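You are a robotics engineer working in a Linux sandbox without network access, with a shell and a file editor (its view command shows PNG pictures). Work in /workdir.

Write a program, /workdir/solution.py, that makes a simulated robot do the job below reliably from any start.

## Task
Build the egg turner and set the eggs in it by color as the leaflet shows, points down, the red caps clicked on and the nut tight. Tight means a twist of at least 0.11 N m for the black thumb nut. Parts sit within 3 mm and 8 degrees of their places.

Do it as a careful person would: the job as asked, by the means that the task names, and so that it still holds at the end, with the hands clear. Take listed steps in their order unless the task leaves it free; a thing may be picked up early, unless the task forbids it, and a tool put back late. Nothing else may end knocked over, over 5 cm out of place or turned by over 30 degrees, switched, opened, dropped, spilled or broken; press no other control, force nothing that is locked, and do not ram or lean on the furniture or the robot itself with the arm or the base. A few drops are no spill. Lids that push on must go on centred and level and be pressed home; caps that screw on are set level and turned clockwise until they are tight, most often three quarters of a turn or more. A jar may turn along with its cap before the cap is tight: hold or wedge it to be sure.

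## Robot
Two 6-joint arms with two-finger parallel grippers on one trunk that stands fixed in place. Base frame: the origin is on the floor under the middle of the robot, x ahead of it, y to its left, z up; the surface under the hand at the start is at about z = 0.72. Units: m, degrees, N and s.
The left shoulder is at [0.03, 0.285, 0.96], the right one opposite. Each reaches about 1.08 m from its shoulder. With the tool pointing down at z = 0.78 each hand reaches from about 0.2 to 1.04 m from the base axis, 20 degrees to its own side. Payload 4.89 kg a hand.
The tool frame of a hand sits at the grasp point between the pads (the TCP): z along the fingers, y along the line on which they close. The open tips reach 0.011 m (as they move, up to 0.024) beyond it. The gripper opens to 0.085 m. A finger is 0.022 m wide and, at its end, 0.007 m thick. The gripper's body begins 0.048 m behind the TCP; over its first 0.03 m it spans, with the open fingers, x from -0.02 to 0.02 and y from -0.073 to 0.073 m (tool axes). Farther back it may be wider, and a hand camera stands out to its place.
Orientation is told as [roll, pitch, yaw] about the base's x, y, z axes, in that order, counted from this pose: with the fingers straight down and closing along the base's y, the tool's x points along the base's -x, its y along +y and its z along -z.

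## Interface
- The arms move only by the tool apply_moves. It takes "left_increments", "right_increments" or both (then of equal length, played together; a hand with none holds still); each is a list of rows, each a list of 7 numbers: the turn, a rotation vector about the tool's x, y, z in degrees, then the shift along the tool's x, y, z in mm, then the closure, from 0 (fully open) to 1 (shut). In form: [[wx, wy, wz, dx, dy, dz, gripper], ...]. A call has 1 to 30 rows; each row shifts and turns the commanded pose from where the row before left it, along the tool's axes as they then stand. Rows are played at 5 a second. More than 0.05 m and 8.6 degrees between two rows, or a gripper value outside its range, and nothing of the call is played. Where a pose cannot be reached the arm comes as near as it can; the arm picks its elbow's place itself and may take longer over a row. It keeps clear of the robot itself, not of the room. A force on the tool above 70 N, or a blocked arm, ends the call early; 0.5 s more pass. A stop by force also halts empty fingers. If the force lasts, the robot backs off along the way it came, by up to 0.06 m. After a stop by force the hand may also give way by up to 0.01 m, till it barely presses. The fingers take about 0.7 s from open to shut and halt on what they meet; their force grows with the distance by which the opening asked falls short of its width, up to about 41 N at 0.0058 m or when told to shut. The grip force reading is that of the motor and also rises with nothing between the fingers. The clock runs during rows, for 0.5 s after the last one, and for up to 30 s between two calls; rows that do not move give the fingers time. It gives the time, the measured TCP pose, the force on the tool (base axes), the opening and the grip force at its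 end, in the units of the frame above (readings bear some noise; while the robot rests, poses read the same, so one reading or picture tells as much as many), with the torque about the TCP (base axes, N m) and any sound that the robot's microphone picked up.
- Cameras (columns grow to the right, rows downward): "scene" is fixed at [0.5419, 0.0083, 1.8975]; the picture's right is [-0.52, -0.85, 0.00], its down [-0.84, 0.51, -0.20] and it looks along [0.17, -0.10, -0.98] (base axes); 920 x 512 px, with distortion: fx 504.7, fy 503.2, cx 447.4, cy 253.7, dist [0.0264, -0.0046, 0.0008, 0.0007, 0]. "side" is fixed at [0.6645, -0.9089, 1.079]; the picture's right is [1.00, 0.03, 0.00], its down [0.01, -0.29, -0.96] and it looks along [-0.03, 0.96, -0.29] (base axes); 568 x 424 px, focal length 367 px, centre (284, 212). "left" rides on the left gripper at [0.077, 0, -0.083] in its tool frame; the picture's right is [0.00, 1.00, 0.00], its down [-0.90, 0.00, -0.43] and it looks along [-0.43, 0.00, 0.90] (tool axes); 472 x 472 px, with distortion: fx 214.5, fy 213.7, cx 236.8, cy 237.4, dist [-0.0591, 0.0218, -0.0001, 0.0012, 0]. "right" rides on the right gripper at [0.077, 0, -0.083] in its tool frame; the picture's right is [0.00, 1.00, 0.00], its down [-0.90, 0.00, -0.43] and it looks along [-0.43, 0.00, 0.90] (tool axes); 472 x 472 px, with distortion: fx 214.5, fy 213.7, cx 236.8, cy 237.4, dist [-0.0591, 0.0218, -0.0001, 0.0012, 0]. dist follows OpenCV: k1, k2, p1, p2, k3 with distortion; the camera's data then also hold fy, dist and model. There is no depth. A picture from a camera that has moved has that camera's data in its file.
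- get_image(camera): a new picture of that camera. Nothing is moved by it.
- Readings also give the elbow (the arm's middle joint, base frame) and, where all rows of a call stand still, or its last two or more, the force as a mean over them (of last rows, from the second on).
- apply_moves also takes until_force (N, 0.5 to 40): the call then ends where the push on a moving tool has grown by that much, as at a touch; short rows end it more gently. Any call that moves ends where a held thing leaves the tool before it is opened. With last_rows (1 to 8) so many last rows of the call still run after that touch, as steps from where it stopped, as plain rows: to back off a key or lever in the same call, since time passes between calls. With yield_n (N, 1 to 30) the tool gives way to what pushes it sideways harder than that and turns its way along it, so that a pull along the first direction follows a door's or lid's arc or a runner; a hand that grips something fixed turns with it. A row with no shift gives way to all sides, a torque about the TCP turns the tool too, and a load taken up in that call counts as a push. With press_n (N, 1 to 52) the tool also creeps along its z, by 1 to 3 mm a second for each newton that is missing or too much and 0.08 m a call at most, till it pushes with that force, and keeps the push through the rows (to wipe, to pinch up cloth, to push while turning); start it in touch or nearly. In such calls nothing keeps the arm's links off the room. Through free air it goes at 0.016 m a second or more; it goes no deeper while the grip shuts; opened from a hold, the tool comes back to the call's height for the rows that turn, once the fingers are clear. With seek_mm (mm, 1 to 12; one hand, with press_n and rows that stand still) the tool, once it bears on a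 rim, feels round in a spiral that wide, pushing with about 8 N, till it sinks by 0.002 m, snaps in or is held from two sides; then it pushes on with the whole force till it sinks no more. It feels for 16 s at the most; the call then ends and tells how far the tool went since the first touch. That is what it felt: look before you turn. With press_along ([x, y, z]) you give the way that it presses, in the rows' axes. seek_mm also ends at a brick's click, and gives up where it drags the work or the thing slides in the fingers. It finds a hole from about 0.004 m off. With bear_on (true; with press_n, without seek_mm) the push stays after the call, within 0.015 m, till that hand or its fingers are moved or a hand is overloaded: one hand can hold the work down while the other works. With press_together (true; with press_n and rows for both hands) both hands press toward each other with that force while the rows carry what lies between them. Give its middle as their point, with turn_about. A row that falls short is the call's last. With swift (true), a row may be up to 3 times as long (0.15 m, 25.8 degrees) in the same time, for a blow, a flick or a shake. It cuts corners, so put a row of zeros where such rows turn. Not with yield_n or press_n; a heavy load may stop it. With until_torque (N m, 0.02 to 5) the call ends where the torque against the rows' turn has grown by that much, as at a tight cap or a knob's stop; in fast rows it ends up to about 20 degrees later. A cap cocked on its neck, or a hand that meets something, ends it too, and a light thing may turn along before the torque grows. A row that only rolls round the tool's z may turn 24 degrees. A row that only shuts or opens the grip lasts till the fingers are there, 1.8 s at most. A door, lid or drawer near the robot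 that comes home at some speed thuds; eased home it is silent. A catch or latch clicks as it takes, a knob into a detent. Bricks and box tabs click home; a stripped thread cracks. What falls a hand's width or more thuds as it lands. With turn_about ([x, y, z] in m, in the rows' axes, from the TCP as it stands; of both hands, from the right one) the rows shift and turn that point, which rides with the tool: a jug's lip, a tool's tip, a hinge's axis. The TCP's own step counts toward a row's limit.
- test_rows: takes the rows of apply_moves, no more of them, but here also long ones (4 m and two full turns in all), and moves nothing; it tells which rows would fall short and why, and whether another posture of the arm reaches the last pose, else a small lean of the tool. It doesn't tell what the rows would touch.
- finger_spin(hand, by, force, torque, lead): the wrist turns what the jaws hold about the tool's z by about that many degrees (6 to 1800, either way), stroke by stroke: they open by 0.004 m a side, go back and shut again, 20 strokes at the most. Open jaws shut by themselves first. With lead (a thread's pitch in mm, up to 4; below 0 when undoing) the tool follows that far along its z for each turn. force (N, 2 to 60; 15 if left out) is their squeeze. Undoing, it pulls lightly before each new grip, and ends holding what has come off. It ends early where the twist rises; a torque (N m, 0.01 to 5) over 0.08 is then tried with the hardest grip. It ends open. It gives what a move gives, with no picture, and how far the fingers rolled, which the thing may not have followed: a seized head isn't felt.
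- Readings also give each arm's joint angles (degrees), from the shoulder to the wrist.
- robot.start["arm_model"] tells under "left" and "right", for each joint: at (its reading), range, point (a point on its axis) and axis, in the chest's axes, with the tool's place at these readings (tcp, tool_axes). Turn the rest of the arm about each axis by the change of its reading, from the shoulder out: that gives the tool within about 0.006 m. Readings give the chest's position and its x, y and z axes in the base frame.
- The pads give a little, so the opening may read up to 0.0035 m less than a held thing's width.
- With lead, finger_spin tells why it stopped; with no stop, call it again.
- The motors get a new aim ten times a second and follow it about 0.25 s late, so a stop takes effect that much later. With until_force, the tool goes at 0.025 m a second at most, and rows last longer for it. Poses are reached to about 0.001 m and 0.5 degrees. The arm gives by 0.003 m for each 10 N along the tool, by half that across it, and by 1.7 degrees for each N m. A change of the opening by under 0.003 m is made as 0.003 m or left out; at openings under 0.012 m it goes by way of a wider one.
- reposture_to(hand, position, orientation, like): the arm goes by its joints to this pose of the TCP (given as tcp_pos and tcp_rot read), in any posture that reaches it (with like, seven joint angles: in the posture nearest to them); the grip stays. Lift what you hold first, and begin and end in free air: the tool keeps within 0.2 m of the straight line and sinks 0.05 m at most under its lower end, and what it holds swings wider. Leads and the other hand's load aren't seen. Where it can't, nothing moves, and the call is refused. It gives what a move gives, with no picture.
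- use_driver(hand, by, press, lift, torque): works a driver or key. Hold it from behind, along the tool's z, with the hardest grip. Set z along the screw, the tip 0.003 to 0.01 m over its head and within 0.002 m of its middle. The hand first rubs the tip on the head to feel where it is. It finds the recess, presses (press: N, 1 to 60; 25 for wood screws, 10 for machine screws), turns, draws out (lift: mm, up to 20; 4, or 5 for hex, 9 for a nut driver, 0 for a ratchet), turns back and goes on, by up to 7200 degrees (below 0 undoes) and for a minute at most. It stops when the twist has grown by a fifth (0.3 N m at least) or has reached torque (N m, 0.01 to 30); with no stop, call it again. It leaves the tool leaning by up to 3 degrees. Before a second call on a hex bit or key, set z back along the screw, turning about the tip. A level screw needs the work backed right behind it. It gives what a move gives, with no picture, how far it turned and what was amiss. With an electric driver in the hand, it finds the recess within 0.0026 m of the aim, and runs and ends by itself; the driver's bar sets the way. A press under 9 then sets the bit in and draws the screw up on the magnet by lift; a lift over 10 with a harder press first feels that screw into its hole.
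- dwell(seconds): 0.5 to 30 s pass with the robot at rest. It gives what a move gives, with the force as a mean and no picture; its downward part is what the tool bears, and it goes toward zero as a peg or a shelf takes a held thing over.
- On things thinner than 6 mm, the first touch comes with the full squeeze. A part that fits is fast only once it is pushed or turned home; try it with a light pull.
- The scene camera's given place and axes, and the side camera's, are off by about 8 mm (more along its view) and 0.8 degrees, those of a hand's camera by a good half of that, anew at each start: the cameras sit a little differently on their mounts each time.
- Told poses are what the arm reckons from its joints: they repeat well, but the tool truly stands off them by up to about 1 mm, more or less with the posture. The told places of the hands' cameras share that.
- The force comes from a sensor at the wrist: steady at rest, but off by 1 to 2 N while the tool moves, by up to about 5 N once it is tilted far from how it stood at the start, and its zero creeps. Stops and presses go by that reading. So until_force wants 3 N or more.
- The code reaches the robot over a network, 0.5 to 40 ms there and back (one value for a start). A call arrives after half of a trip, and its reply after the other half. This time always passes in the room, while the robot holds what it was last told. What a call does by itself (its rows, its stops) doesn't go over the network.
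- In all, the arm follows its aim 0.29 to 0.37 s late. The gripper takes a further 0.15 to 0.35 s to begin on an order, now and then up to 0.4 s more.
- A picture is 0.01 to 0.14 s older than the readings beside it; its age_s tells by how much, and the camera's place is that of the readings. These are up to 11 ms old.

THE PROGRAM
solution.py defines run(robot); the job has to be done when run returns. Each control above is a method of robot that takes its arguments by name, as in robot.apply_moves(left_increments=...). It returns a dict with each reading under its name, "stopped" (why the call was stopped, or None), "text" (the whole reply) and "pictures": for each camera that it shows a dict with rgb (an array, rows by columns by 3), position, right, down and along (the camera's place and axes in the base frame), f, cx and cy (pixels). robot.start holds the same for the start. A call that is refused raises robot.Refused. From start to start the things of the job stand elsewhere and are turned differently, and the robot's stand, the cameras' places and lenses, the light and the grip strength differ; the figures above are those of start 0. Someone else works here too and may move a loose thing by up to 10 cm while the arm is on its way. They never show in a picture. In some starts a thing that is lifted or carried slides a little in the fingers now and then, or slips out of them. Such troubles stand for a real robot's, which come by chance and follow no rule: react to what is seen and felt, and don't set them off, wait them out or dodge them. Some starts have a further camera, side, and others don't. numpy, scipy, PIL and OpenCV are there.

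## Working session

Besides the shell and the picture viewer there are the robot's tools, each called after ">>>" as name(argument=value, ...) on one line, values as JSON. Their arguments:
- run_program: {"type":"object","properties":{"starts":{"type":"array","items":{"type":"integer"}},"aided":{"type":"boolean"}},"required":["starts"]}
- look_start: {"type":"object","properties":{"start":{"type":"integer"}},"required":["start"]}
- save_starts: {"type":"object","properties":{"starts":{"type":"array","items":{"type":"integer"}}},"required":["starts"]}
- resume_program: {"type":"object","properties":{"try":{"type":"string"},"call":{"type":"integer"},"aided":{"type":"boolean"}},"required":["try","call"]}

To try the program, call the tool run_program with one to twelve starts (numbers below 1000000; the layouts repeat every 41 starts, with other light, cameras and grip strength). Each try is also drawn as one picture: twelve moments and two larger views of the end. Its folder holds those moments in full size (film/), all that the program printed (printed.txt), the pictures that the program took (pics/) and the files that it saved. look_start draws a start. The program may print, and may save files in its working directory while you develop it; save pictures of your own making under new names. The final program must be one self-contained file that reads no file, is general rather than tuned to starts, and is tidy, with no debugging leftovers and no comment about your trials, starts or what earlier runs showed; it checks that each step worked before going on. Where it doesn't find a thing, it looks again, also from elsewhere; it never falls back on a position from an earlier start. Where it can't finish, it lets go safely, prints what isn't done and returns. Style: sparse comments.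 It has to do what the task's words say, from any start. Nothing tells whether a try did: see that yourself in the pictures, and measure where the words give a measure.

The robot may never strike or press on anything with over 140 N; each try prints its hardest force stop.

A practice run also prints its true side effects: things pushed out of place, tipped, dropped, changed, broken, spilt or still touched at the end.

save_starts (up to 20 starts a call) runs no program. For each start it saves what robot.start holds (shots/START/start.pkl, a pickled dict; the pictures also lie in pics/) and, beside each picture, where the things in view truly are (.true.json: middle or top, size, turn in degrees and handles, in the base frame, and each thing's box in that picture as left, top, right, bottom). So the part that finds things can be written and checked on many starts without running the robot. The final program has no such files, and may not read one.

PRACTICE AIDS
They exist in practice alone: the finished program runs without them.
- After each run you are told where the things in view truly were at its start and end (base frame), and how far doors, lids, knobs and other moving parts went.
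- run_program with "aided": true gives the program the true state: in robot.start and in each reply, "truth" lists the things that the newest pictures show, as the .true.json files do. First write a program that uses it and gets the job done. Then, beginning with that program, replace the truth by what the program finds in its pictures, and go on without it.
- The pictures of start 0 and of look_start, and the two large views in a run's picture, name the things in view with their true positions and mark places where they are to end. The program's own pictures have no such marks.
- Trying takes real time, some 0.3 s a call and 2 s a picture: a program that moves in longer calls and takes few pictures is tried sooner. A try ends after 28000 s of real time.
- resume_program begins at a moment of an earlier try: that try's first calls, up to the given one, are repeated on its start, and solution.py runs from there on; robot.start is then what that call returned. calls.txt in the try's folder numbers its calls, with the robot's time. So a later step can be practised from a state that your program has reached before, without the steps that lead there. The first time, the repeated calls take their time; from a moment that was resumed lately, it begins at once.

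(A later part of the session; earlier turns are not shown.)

View /tmp/a.png

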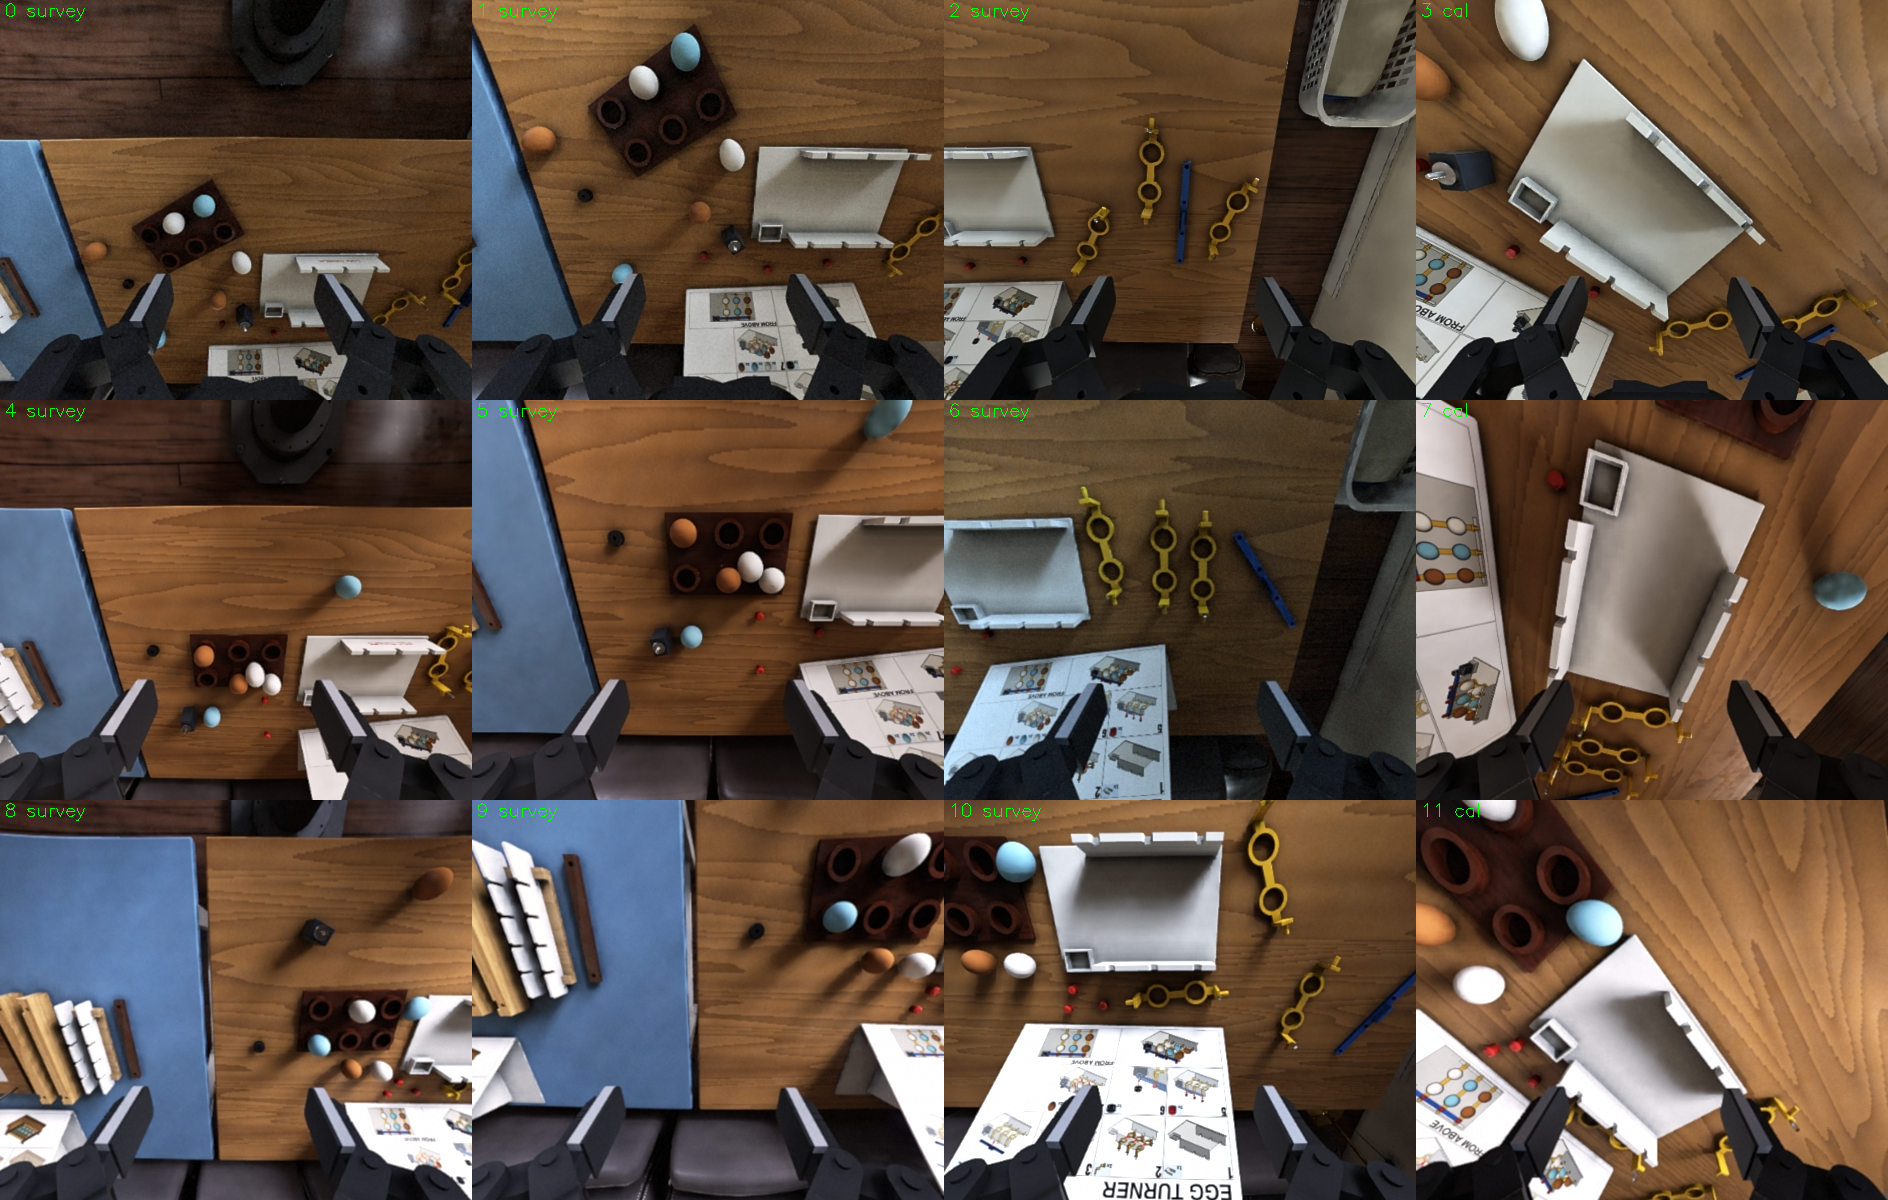

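```bash
cd /workdir; ls; ls src dev runs; wc -l src/* dev/*.py
```

```text
dev
pics
runs
shots
solution.py
src
start0
stats.py
stats2.py
dev:
ex1.py
ex2.py
ex3.py
f1.py
f2.py
f3.py
fitdims.py
frame.pkl
frame2.pkl
kin.py
lib0.py
models.py
mont.py
show.py
t1.py
t2.py
t3.py
t4.py

runs:
003_start0
004_start0
005_start14
005_start17
005_start24
005_start25
005_start39
005_start9

src:
a_geometry.py
c_vision.py
d_arm.py
  266 src/a_geometry.py
   80 src/c_vision.py
  128 src/d_arm.py
   17 dev/ex1.py
   67 dev/ex2.py
   31 dev/ex3.py
   19 dev/f1.py
   29 dev/f2.py
   23 dev/f3.py
   66 dev/fitdims.py
   23 dev/kin.py
   29 dev/lib0.py
   42 dev/models.py
   15 dev/mont.py
   15 dev/show.py
   19 dev/t1.py
   13 dev/t2.py
   23 dev/t3.py
   23 dev/t4.py
  928 total
```

```bash
cd /workdir; cat src/a_geometry.py src/c_vision.py
```

```text
"""Builds the egg turner as its leaflet shows and sets the eggs in it. Lengths are in mm, angles in degrees."""
import itertools

import cv2
import numpy as np
from scipy import ndimage
from scipy.spatial.transform import Rotation

TABLE = 720.0
X, Y, Z = np.eye(3)


# ---------------------------------------------------------------- geometry

def norm(v):
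    return np.linalg.norm(v, axis=-1)


def unit(v):
    v = np.asarray(v, float)
    return v / np.maximum(norm(v), 1e-12)[..., None]


def turn(vector):
    return cv2.Rodrigues(np.radians(np.asarray(vector, float)))[0]


def turn_of(R):
    return np.degrees(Rotation.from_matrix(R).as_rotvec())


def swing(a, b):
    """The shortest turn that takes direction a to direction b, as a rotation vector."""
    axis = np.cross(a, b)
    if norm(axis) < 1e-9:
        axis = np.cross(a, X if abs(a[0]) < 0.9 else Y)
    return unit(axis) * angle(a, b)


def angle(a, b):
    return np.degrees(np.arccos(np.clip(unit(a) @ unit(b), -1, 1)))


def wrap(a):
    return (a + 180.0) % 360.0 - 180.0


def pose(p=(0, 0, 0), R=None):
    T = np.eye(4)
    T[:3, 3] = p
    if R is not None:
        T[:3, :3] = R
    return T


def flat(x, y, z=TABLE, yaw=0.0):
    return pose((x, y, z), turn(Z * yaw))


def yaw_of(T):
    return np.degrees(np.arctan2(T[1, 0], T[0, 0]))


def inv(T):
    return pose(-T[:3, :3].T @ T[:3, 3], T[:3, :3].T)


def apply(T, P):
    return np.asarray(P, float) @ T[:3, :3].T + T[:3, 3]


def shifted(T, by):
    return pose(T[:3, 3] + by, T[:3, :3])


def twist(v):
    return pose(v[:3], turn(v[3:]))


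def line(a, b, step):
    a, b = np.asarray(a, float), np.asarray(b, float)
    n = max(2, int(norm(b - a) / step + 0.37))
    return a + np.outer((np.arange(n) + 0.5) / n, b - a), np.tile(unit(b - a), (n, 1))


def circle(centre, radius, step):
    n = max(12, int(2 * np.pi * radius / step + 0.37))
    a = (np.arange(n) + 0.5) * 2 * np.pi / n
    out = np.stack([np.cos(a), np.sin(a), 0 * a], 1)
    return np.asarray(centre, float) + radius * out, np.cross(Z, out)


def joined(pairs):
    return tuple(np.concatenate(column) for column in zip(*pairs))


def slab(o, d, lo, hi):
    d = np.where(np.abs(d) < 1e-9, 1e-9, d)
    a, b = (lo - o) / d, (hi - o) / d
    return np.minimum(a, b), np.maximum(a, b)


def round_span(o, D):
    """Where rays from o enter and leave the unit circle or sphere."""
    a, b = np.maximum((D * D).sum(1), 1e-12), D @ o
    root = b * b - a * (o @ o - 1)
    half = np.sqrt(np.maximum(root, 0))
    return np.where(root > 0, (-b - half) / a, np.inf), np.where(root > 0, (-b + half) / a, -np.inf)


class Box:
    def __init__(self, x, y, z, at=None):
        self.lo, self.hi = np.sort(np.array([x, y, z], float), 1).T
        self.at = np.eye(4) if at is None else at

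    def hit(self, o, D):
        near, far = slab(o, D, self.lo, self.hi)
        t = near.max(1)
        return np.where((t < far.min(1)) & (t > 0), t, np.inf), np.eye(3)[near.argmax(1)]

    def edges(self, step):
        out = []
        for k in range(3):
            for u, v in itertools.product((self.lo, self.hi), repeat=2):
                a = self.lo.copy()
                a[k - 1], a[k - 2] = u[k - 1], v[k - 2]
                b = a.copy()
                b[k] = self.hi[k]
                out.append(line(a, b, step))
        return out

    def outline(self, eye, step):
        return []

    def distance(self, P):
        q = np.maximum(self.lo - P, P - self.hi)
        return norm(np.maximum(q, 0)) + np.minimum(q.max(1), 0)


class Tube:
    def __init__(self, radius, z, at=None, bore=0.0):
        self.radius, self.z, self.bore = radius, sorted(z), bore
        self.at = np.eye(4) if at is None else at

    def hit(self, o, D):
        a, b = slab(o[2], D[:, 2], *self.z)
        c, d = round_span(o[:2] / self.radius, D[:, :2] / self.radius)
        t, end = np.maximum(a, c), np.minimum(b, d)
        if self.bore:
            e, f = round_span(o[:2] / self.bore, D[:, :2] / self.bore)
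            t = np.where((t > e) & (t < f), f, t)
        t = np.where((t < end) & (t > 0), t, np.inf)
        side = unit((o + D * np.minimum(t, 1e5)[:, None]) * (1, 1, 0))
        return t, np.where((t == a)[:, None], Z, side)

    def edges(self, step):
        return [circle(Z * z, r, step) for z in self.z for r in (self.radius, self.bore) if r]

    def outline(self, eye, step):
        spread = np.arccos(min(1.0, self.radius / max(norm(eye[:2]), 1e-6)))
        spots = [self.radius * np.array([np.cos(a), np.sin(a)])
                 for a in np.arctan2(eye[1], eye[0]) + np.array([spread, -spread])]
        return [line([*s, self.z[0]], [*s, self.z[1]], step) for s in spots]

    def distance(self, P):
        r = norm(P[:, :2])
        across = np.maximum(r - self.radius, self.bore - r) if self.bore else r - self.radius
        q = np.stack([across, np.maximum(self.z[0] - P[:, 2], P[:, 2] - self.z[1])], 1)
        return norm(np.maximum(q, 0)) + np.minimum(q.max(1), 0)


class Ovoid:
    """An egg about its middle, with its point toward -z."""

    def __init__(self, radius, half, taper):
        self.axes, self.taper, self.at = np.array([radius, radius, half]), taper, np.eye(4)

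    def surface(self, S):
        P = S * self.axes
        P[:, :2] *= 1 + self.taper * S[:, 2:]
        return P

    def hit(self, o, D):
        t = round_span(o / self.axes, D / self.axes)[0]
        return np.where(t > 0, t, np.inf), unit(o + D * np.minimum(t, 1e5)[:, None])

    def edges(self, step):
        return []

    def outline(self, eye, step):
        return []

    def rim(self, eye, count=72):
        """Points of the outline as seen from eye, with the outward normals there."""
        w = unit(eye / self.axes)
        around = circle((0, 0, 0), 1.0, 2 * np.pi / count)[0] @ turn(swing(Z, w)).T
        low, high = np.full(count, -0.6), np.full(count, 1.3)
        for _ in range(11):
            mid = (low + high) / 2
            S = around * np.cos(mid)[:, None] + np.outer(np.sin(mid), w)
            P, k = self.surface(S), 1 + self.taper * S[:, 2]
            N = S / self.axes
            N[:, :2] /= k[:, None]
            N[:, 2] -= (1 - S[:, 2] ** 2) * self.taper / (k * self.axes[2])
            facing = ((eye - P) * N).sum(1) > 0
            low, high = np.where(facing, low, mid), np.where(facing, mid, high)
        return P, unit(N)

    def distance(self, P):
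        k = 1 + self.taper * np.clip(P[:, 2:] / self.axes[2], -1, 1)
        S = np.hstack([P[:, :2] / k, P[:, 2:]]) / self.axes
        r = np.maximum(norm(S), 1e-6)
        return r * (r - 1) / np.maximum(norm(S / self.axes), 1e-9)


class Shape:
    """A body made of solids. Marks are edges on its surface that no solid has, such as holes."""

    def __init__(self, solids, marks=(), step=2.0):
        self.solids, self.step = solids, step
        self.backs = [inv(s.at) for s in solids]
        pairs = [(apply(s.at, P), T @ s.at[:3, :3].T) for s in solids for P, T in s.edges(step)]
        self.round = solids[0] if isinstance(solids[0], Ovoid) else None
        if self.round:
            self.points = self.round.surface(unit(np.random.default_rng(0).normal(size=(300, 3))))
        else:
            self.points, self.tangents = joined(pairs + list(marks))
            self.marked = np.arange(len(self.points)) >= sum(len(P) for P, _ in pairs)
        self.centre = (self.points.min(0) + self.points.max(0)) / 2
        self.radius = norm(self.points - self.centre).max() + 1

    def hit(self, o, D):
        best, normal = np.full(len(D), np.inf), np.zeros_like(D)
        for solid, back in zip(self.solids, self.backs):
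            t, n = solid.hit(apply(back, o), D @ back[:3, :3].T)
            nearer = t < best
            best[nearer], normal[nearer] = t[nearer], n[nearer] @ back[:3, :3]
        return best, normal

    def distance(self, P):
        return np.min([s.distance(apply(b, P)) for s, b in zip(self.solids, self.backs)], 0)

    def samples(self, eye):
        """All edge points that may show from eye, with the direction across each edge."""
        if self.round:
            return self.round.rim(eye)
        pairs = [(apply(s.at, P), T @ s.at[:3, :3].T) for s, b in zip(self.solids, self.backs)
                 for P, T in s.outline(apply(b, eye), self.step)]
        P, T = joined([(self.points, self.tangents)] + pairs)
        return P, unit(np.cross(T, P - eye))

    def edges(self, eye):
        """The edge points seen from eye: index, point, outward direction, whether on the outline."""
        P, M = self.samples(eye)
        if self.round:
            return np.arange(len(P)), P, M, np.ones(len(P), bool)
        far = norm(P - eye)
        (ta, na), (tb, nb) = (self.hit(eye, unit(P + 0.1 * s * M - eye)) for s in (1, -1))
        nearest = np.minimum(ta, tb)
        marked = np.r_[self.marked, np.zeros(len(P) - len(self.marked), bool)]
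        outer = np.isinf(ta) != np.isinf(tb)
        crease = (np.abs((na * nb).sum(1)) < 0.8) | (np.maximum(ta, tb) > far + 4)
        grazing = np.arange(len(P)) >= len(self.marked)
        seen = (nearest > far - 0.8 - 2 * grazing) & (nearest < far + 4) & (outer | crease | marked)
        M = np.where((ta < tb)[:, None], -M, M)
        return np.flatnonzero(seen), P[seen], M[seen], outer[seen]


# ---------------------------------------------------------------- pictures

class View:
    def __init__(self, picture, arm):
        self.rgb = np.asarray(picture["rgb"])
        self.image = self.rgb.astype(np.float32)
        self.size = np.array(self.rgb.shape[1::-1])
        axes = np.array([picture["right"], picture["down"], picture["along"]], float).T
        self.told = pose(1000 * np.array(picture["position"]), Rotation.from_matrix(axes).as_matrix())
        self.f = np.array([picture["f"], picture.get("fy", picture["f"])], float)
        self.c = np.array([picture["cx"], picture["cy"]], float) - 0.5
        self.dist = np.array(picture.get("dist", np.zeros(5)), float)
        self.arm, self.opening = arm, OPEN
        self.tool = self.told @ inv(MOUNT)

    @property
    def at(self):
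        return self.told @ self.arm.fix

    def pixels(self, P):
        """Pixels of points given in the camera's frame."""
        q = P[:, :2] / np.maximum(P[:, 2:], 1e-3)
        x, y = q.T
        k1, k2, p1, p2, k3 = self.dist
        r = np.minimum(x * x + y * y, 4.0)
        gain = 1 + r * (k1 + r * (k2 + r * k3))
        bent = np.stack([x * gain + 2 * p1 * x * y + p2 * (r + 2 * x * x),
                         y * gain + 2 * p2 * x * y + p1 * (r + 2 * y * y)], 1)
        return bent * self.f + self.c

    def project(self, P):
        return self.pixels(apply(inv(self.at), np.atleast_2d(P)))

    def rays(self, uv):
        K = np.array([[self.f[0], 0, self.c[0]], [0, self.f[1], self.c[1]], [0, 0, 1]])
        q = cv2.undistortPoints(np.asarray(uv, float).reshape(-1, 1, 2), K, self.dist)[:, 0]
        return unit(np.c_[q, np.ones(len(q))]) @ self.at[:3, :3].T

    def at_height(self, uv, z):
        eye, D = self.at[:3, 3], self.rays(uv)
        return eye + D * ((z - eye[2]) / np.minimum(D[:, 2], -1e-3))[:, None]

    def inside(self, uv, margin=4):
        return ((uv > margin) & (uv < self.size - 1 - margin)).all(-1)


def sample(image, uv):
    uv = np.asarray(uv, np.float32)
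    grid = uv.reshape(-1, 2)
    pad = -len(grid) % 256
    grid = np.vstack([grid, np.zeros((pad, 2), np.float32)]).reshape(-1, 256, 2)
    out = cv2.remap(image, grid, None, cv2.INTER_LINEAR, borderMode=cv2.BORDER_REPLICATE)
    return out.reshape(-1, *image.shape[2:])[:uv.size // 2].reshape(*uv.shape[:-1], *image.shape[2:])


def find_edges(view, P, M, reach, belongs=None):
    """Searches across each model edge (camera frame) for the picture's edge.

    Gives the found pixels, the search directions and the edges' strength."""
    uv = view.pixels(P)
    along = unit(view.pixels(P + 0.2 * unit(np.cross(M, P))) - uv)
    n = np.stack([-along[:, 1], along[:, 0]], 1)
    n *= np.sign(((view.pixels(P + 0.2 * M) - uv) * n).sum(1))[:, None]
    t = np.arange(-reach - 2, reach + 2.01, 0.5)
    grid = uv[:, None] + t[:, None] * n[:, None]
    profile = sum(sample(view.image, grid + s * along[:, None]) for s in (-0.8, 0, 0.8)) / 3
    slope = 2 * norm(ndimage.gaussian_filter1d(profile, 1.2, axis=1, order=1, mode="nearest"))
    peak = np.zeros(slope.shape, bool)
    peak[:, 4:-4] = (slope[:, 4:-4] >= slope[:, 3:-5]) & (slope[:, 4:-4] > slope[:, 5:-3])
    score = np.sqrt(slope) * peak * np.exp(-0.5 * (t / reach) ** 2)
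    if belongs is not None:
        b = sample(belongs, grid)
        score[:, 4:-4] *= np.clip(b[:, :-8] - b[:, 8:], 0.03, 1)
    k = np.clip(score.argmax(1), 1, len(t) - 2)
    rows = np.arange(len(k))
    a, b, c = slope[rows, k - 1], slope[rows, k], slope[rows, k + 1]
    offset = t[k] + 0.25 * np.clip((a - c) / np.minimum(a - 2 * b + c, -1e-6), -1, 1)
    return uv + offset[:, None] * n, n, b * (score[rows, k] > 0) * view.inside(uv)
```

```bash
cd /workdir; cat src/d_arm.py dev/models.py; cat dev/ex3.py
```

```text
# ---------------------------------------------------------------- arms

DOWN = np.diag([-1.0, 1.0, -1.0])
MOUNT = pose((77, 0, -83), Rotation.from_euler("xyz", [-25.5, 0, 90], degrees=True).as_matrix())
UPPER_ARM, FOREARM, WRIST_OFFSET, WRIST_LINK, HAND = 425.0, 392.0, 134.0, 100.0, 242.0
OPEN = 85.3


def hand_pose(p, yaw=0.0, pitch=0.0):
    """Pitch leans the hand about its closing axis; above zero the camera's side goes down."""
    return pose(p, turn(Z * yaw) @ turn(Y * -pitch) @ DOWN)


class Arm:
    def __init__(self, robot, side):
        self.robot, self.side = robot, side
        self.sign = 1 if side == "left" else -1
        base = robot.start["arm_model"][side]["point"][0]
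        self.shoulder = 1000 * (np.array(base) + robot.start["chest position"])
        self.fix, self.table = np.eye(4), TABLE
        self.bias, self.closure = np.eye(4), 0.0
        self.read(robot.start)
        self.aim = self.now.copy()

    def read(self, reply):
        self.reply = reply
        R = Rotation.from_euler("xyz", reply[self.side + "_tcp_rot"], degrees=True).as_matrix() @ DOWN
        self.reading = pose(1000 * np.array(reply[self.side + "_tcp_pos"]), R)
        self.opening = 1000 * reply[self.side + "_opening"]
        self.force = np.array(reply[self.side + "_ft_force"], float)
        self.torque = np.array(reply[self.side + "_torque"], float)

    def biased(self, T, bias):
        return pose(T[:3, 3] + bias[:3, 3], bias[:3, :3] @ T[:3, :3])

    @property
    def now(self):
        return self.biased(self.reading, self.bias)

    def look(self):
        """Takes a picture; its camera's place also trims the readings of the tool's pose."""
        view = View(self.robot.get_image(camera=self.side)["pictures"][self.side], self)
        view.opening = self.opening
        now = self.now
        change = pose(view.tool[:3, 3] - now[:3, 3], view.tool[:3, :3] @ now[:3, :3].T)
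        self.bias, self.aim = self.biased(self.bias, change), self.biased(self.aim, change)
        return view

    def solve(self, T):
        """Inverse kinematics: the reach left over, the wrist's roll, the arm's azimuth and its joints' places."""
        z = T[:3, 2]
        wrist = T[:3, 3] - HAND * z - self.shoulder
        azimuth = np.arctan2(wrist[1], wrist[0]) + self.sign * np.arcsin(WRIST_OFFSET / max(norm(wrist[:2]), 150))
        out, across = np.array([[np.cos(azimuth), np.sin(azimuth), 0], [-np.sin(azimuth), np.cos(azimuth), 0]])
        link = unit(np.cross(z, across))
        end = wrist - WRIST_LINK * link
        span = np.hypot(end @ out, end[2])
        roll = -np.degrees(np.arctan2(link @ T[:3, 1], -link @ T[:3, 0]))
        slack = min(UPPER_ARM + FOREARM - span, span - 220, 300 * (0.85 - abs(z @ across)))
        lift = np.arctan2(end[2], end @ out) + np.arccos(
            np.clip((span ** 2 + UPPER_ARM ** 2 - FOREARM ** 2) / (2 * span * UPPER_ARM), -1, 1))
        elbow = UPPER_ARM * (np.cos(lift) * out + np.sin(lift) * Z)
        joints = self.shoulder + np.array([wrist, end, end + self.sign * WRIST_OFFSET * across, elbow])
        return slack, roll, np.degrees(azimuth), joints

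    def reaches(self, T, slack=2.0):
        left, roll = self.solve(T)[:2]
        return left >= slack and abs(roll) <= 171

    def within_reach(self, T, slack=3.0):
        for _ in range(4):
            left = self.solve(T)[0]
            if left >= slack - 0.3 or norm(T[:2, 3] - self.shoulder[:2]) < 600:
                break
            T = shifted(T, unit((self.shoulder - T[:3, 3]) * (1, 1, 0)) * (slack - left))
        return T

    def coordinates(self, T):
        """Place, lean and yaw of a pose, the yaw counted the way the wrist can turn."""
        lean = swing(-Z, T[:3, 2])
        yaw = yaw_of(turn(-lean) @ T[:3, :3] @ DOWN)
        _, roll, azimuth, _ = self.solve(T)
        return np.r_[T[:3, 3], lean[:2], azimuth + roll + wrap(yaw - azimuth - roll)]

    def between(self, A, B, step=45.0, spin=8.0):
        a, b = self.coordinates(A), self.coordinates(B)
        count = int(np.ceil(max(norm((b - a)[:3]) / step, (norm((b - a)[3:5]) + abs((b - a)[5])) / spin, 1e-6)))
        along = [a + (b - a) * k / count for k in range(1, count)]
        return [self.within_reach(pose(c[:3], turn([c[3], c[4], 0]) @ turn(Z * c[5]) @ DOWN), 0.5)
                for c in along] + [B]

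    def rows(self, poses):
        out = []
        for T in poses:
            step = inv(self.aim) @ T
            w = turn_of(step[:3, :3])
            pure_roll = norm(w[:2]) < 1e-6 and norm(step[:3, 3]) < 1e-6
            parts = int(np.ceil(max(norm(step[:3, 3]) / 49.5, norm(w) / (23.5 if pure_roll else 8.5), 1e-6)))
            for k in range(parts):
                shift = turn(w * k / parts).T @ step[:3, 3] / parts
                out.append([*np.round(np.r_[w / parts, shift], 5).tolist(), self.closure])
            self.aim = T
        return out

    def play(self, poses, partner=None, **options):
        """Moves through the poses; partner is the other arm with its poses. Gives why it stopped, if it did."""
        plans = {arm: arm.rows(path) for arm, path in [(self, poses)] + ([partner] if partner else [])}
        count = max(map(len, plans.values()))
        for start in range(0, count, 30):
            batch = {arm.side + "_increments": (rows + [[0] * 6 + [arm.closure]] * count)[start:min(count, start + 30)]
                     for arm, rows in plans.items()}
            reply = self.robot.apply_moves(**batch, **options)
            for arm in plans:
                arm.read(reply)
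            if reply["stopped"]:
                break
        for arm in plans:
            if reply["stopped"] or options or norm(arm.now[:3, 3] - arm.aim[:3, 3]) > 6:
                arm.aim = arm.now
        return reply["stopped"]

    def go(self, T, step=45.0, **options):
        return self.play(self.between(self.aim, T, step), **options)

    def jaws(self, opening):
        self.closure = float(np.clip(1 - opening / OPEN, 0, 1))
def frame_shape(d):
    S=[Box((-d['px'],d['px']),(-d['py'],d['py']),(0,d['pz']))]
    slots=d['s0']+d['pitch']*np.arange(3)
    ends=np.r_[d['w0'],np.c_[slots-d['sw'],slots+d['sw']].ravel(),d['w1']].reshape(-1,2)
    for x in ((d['f0'],d['f1']),(d['b0'],d['b1'])):
        S.append(Box(x,(d['w0'],d['w1']),(d['pz'],d['sz'])))
        S+=[Box(x,e,(d['sz'],d['h'])) for e in ends]
    cx,cy,ix,iy,t,z=d['cx'],d['cy'],d['ix'],d['iy'],d['t'],(d['pz'],d['ph'])
    for s in(1,-1):
        S+=[Box((cx+s*ix,cx+s*(ix+t)),(cy-iy-t,cy+iy+t),z),Box((cx-ix,cx+ix),(cy+s*iy,cy+s*(iy+t)),z)]
    return Shape(S,step=3.0)
FD=dict(px=94,py=142,pz=5,s0=-35,pitch=66,sw=4.5,w0=-67,w1=132,f0=-87,f1=-79,b0=79,b1=87,sz=52,h=63,cx=76,cy=-106,ix=16,iy=21,t=4,ph=22)
AX=turn(Y*90)
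def cradle_shape(d):
    S=[Box((-d['ring']+d['ro']-1,d['ring']-d['ro']+1),(-d['bw'],d['bw']),(0,d['t']))]
    for s in(1,-1):
        S+=[Tube(d['ro'],(0,d['t']),pose((s*d['ring'],0,0)),d['ri']),
            Box((s*(d['ring']+d['ro']-1),s*d['e0']),(-d['bw'],d['bw']),(0,d['t'])),
            Box((s*d['e0'],s*d['e1']),(-d['ew'],d['ew']),(0,d['eh'] if s>0 else d['eh2'])),
            Tube(d['tr'],(s*d['e1'],s*d['L']),pose((0,0,d['tz']),AX))]
    S.append(Tube(d['pr'],(d['eh'],d['H']),pose((d['pinx'],0,0))))
    return Shape(S)
CD=dict(ring=35,ro=23,ri=17,bw=7,t=8,e0=71,e1=77,ew=10,eh=46,eh2=46,tr=4,L=94,tz=38,pr=3,H=64,pinx=74)
def bar_shape(d):
    return Shape([Box((-d['L'],d['L']),(-d['w'],d['w']),(0,d['t'])),Box((d['a0'],d['a1']),(-d['tw'],d['tw']),(d['t'],d['H']))],
        [circle((d[k],0,d['t']),d['hr'],1.2) for k in('h0','h1','h2','h3')])
BD=dict(L=114,w=7,t=6,a0=-20,a1=20,tw=3,H=22,h0=-104,h1=-35,h2=35,h3=104,hr=3.5)
def motor_shape(d):
    return Shape([Box((-d['x'],d['x']),(-d['y'],d['y']),(0,d['h'])),Tube(d['dr'],(d['h'],d['dh']),pose((d['ox'],d['oy'],0))),Tube(d['sr'],(d['dh'],d['H']),pose((d['ox'],d['oy'],0)))],step=1.5)
MD=dict(x=20,y=15,h=50,dr=11,dh=54,sr=3,H=76,ox=0,oy=0)
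def finger_drop(w): return np.sqrt(57.5**2-(w/2-5.65)**2)-44
def gripper_shape(w):
    h,d=w/2,finger_drop(w)
    S=[Box((-21,21),(-38,38),(-85,-62)),Tube(38,(-150,-85))]
    for s in(1,-1):
        S+=[Box((-11,11),(s*h,s*(h+7.5)),(d-26.5,d+11)),Box((-11,11),(s*(h+7),s*(h+14)),(d-27,d-6)),
            Box((-14,14),(s*(h+2),s*(h+31)),(d-46,d-26))]
        for a,b,wx in (((0,s*13.2,-77.5),(0,s*(h+7.5),d-33.5),19.5),((0,s*(31.2+h*.73),-87+d*1.0),(0,s*(h+25.5),d-40),14)):
            a,b=np.array(a),np.array(b)
            S.append(Box((-wx,wx),(-6,6),(-6,norm(b-a)+6),pose(a,turn(swing(Z,b-a)))))
    return Shape(S,step=4)
MOUNT=pose((77,0,-83),Rotation.from_euler('xyz',[-25.5,0,90],degrees=True).as_matrix())

import pickle, time
def run(robot):
    t0=time.time()
    L,R=Arm(robot,'left'),Arm(robot,'right')
    log=[]
    def shot(a,tag):
        r=robot.get_image(camera=a.side); log.append(dict(tag=tag,side=a.side,pic=r['pictures'][a.side],read={k:v for k,v in a.reply.items() if k not in('pictures','truth')},truth=r.get('truth')))
    for a in (L,R): log.append(dict(tag='start',side=a.side,pic=robot.start['pictures'][a.side],read={k:v for k,v in robot.start.items() if k not in('pictures','truth')},truth=robot.start.get('truth')))
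    def both(A,B):
        st=L.play(L.between(L.aim,A)+[A],(R,R.between(R.aim,B)+[B])); print(st,L.now[:3,3]-A[:3,3],R.now[:3,3]-B[:3,3],L.reply['time_s'])
    for l,r in (((520,330,1080),(520,-200,1080)),((760,430,1060),(760,-230,1060))):
        both(hand_pose(l),hand_pose(r)); shot(L,'survey'); shot(R,'survey')
    # frame from the largest white region's near edge
    best=None
    fr=[t for l in log for t in (l['truth'] or []) if 'frame' in t['name']]
    if fr: c=np.array(fr[0]['centre'])*1000
    else:
        v=View(log[0]['pic'],L); g=v.image.min(2); m=(g>0.75*np.percentile(g,98)*0.6)&(v.image[...,2]>0.62*v.image[...,0])&(v.image[...,2]<1.25*v.image[...,0])
        n,lab,st,ce=cv2.connectedComponentsWithStats(cv2.morphologyEx(m.astype(np.uint8),cv2.MORPH_OPEN,np.ones((5,5))))
        P=v.at_height(ce,735); k=min([i for i in range(1,n) if st[i,4]>1500 and -100<P[i,1]<450],key=lambda i:P[i,0]); c=P[k]
    print('frame',c)
    park={a:hand_pose((420,a.sign*680,1020),a.sign*30) for a in (L,R)}
    for a,b in ((L,R),(R,L)):
        T=a.within_reach(hand_pose((c[0]-10,c[1],915)),25)
        az=a.solve(T)[2]; yaw=np.degrees(np.arctan2(*(c-a.shoulder)[1::-1]))
        T=hand_pose(T[:3,3],yaw)
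        st=a.play(a.between(a.aim,T)+[T],(b,b.between(b.aim,park[b]))); shot(a,'cal'); print(st,a.now[:3,3]-T[:3,3],a.reply['time_s'])
        for d in(70,-70):
            U=hand_pose(T[:3,3],yaw+d); st=a.play([U] if d>0 else [T,U]); a.play([U]); shot(a,'cal'); print(st,a.now[:3,3]-T[:3,3],a.reply[a.side+'_joint angles'],a.solve(U)[:3],a.reply['time_s'])
    pickle.dump(log,open('log.pkl','wb')); print('real',time.time()-t0)
```

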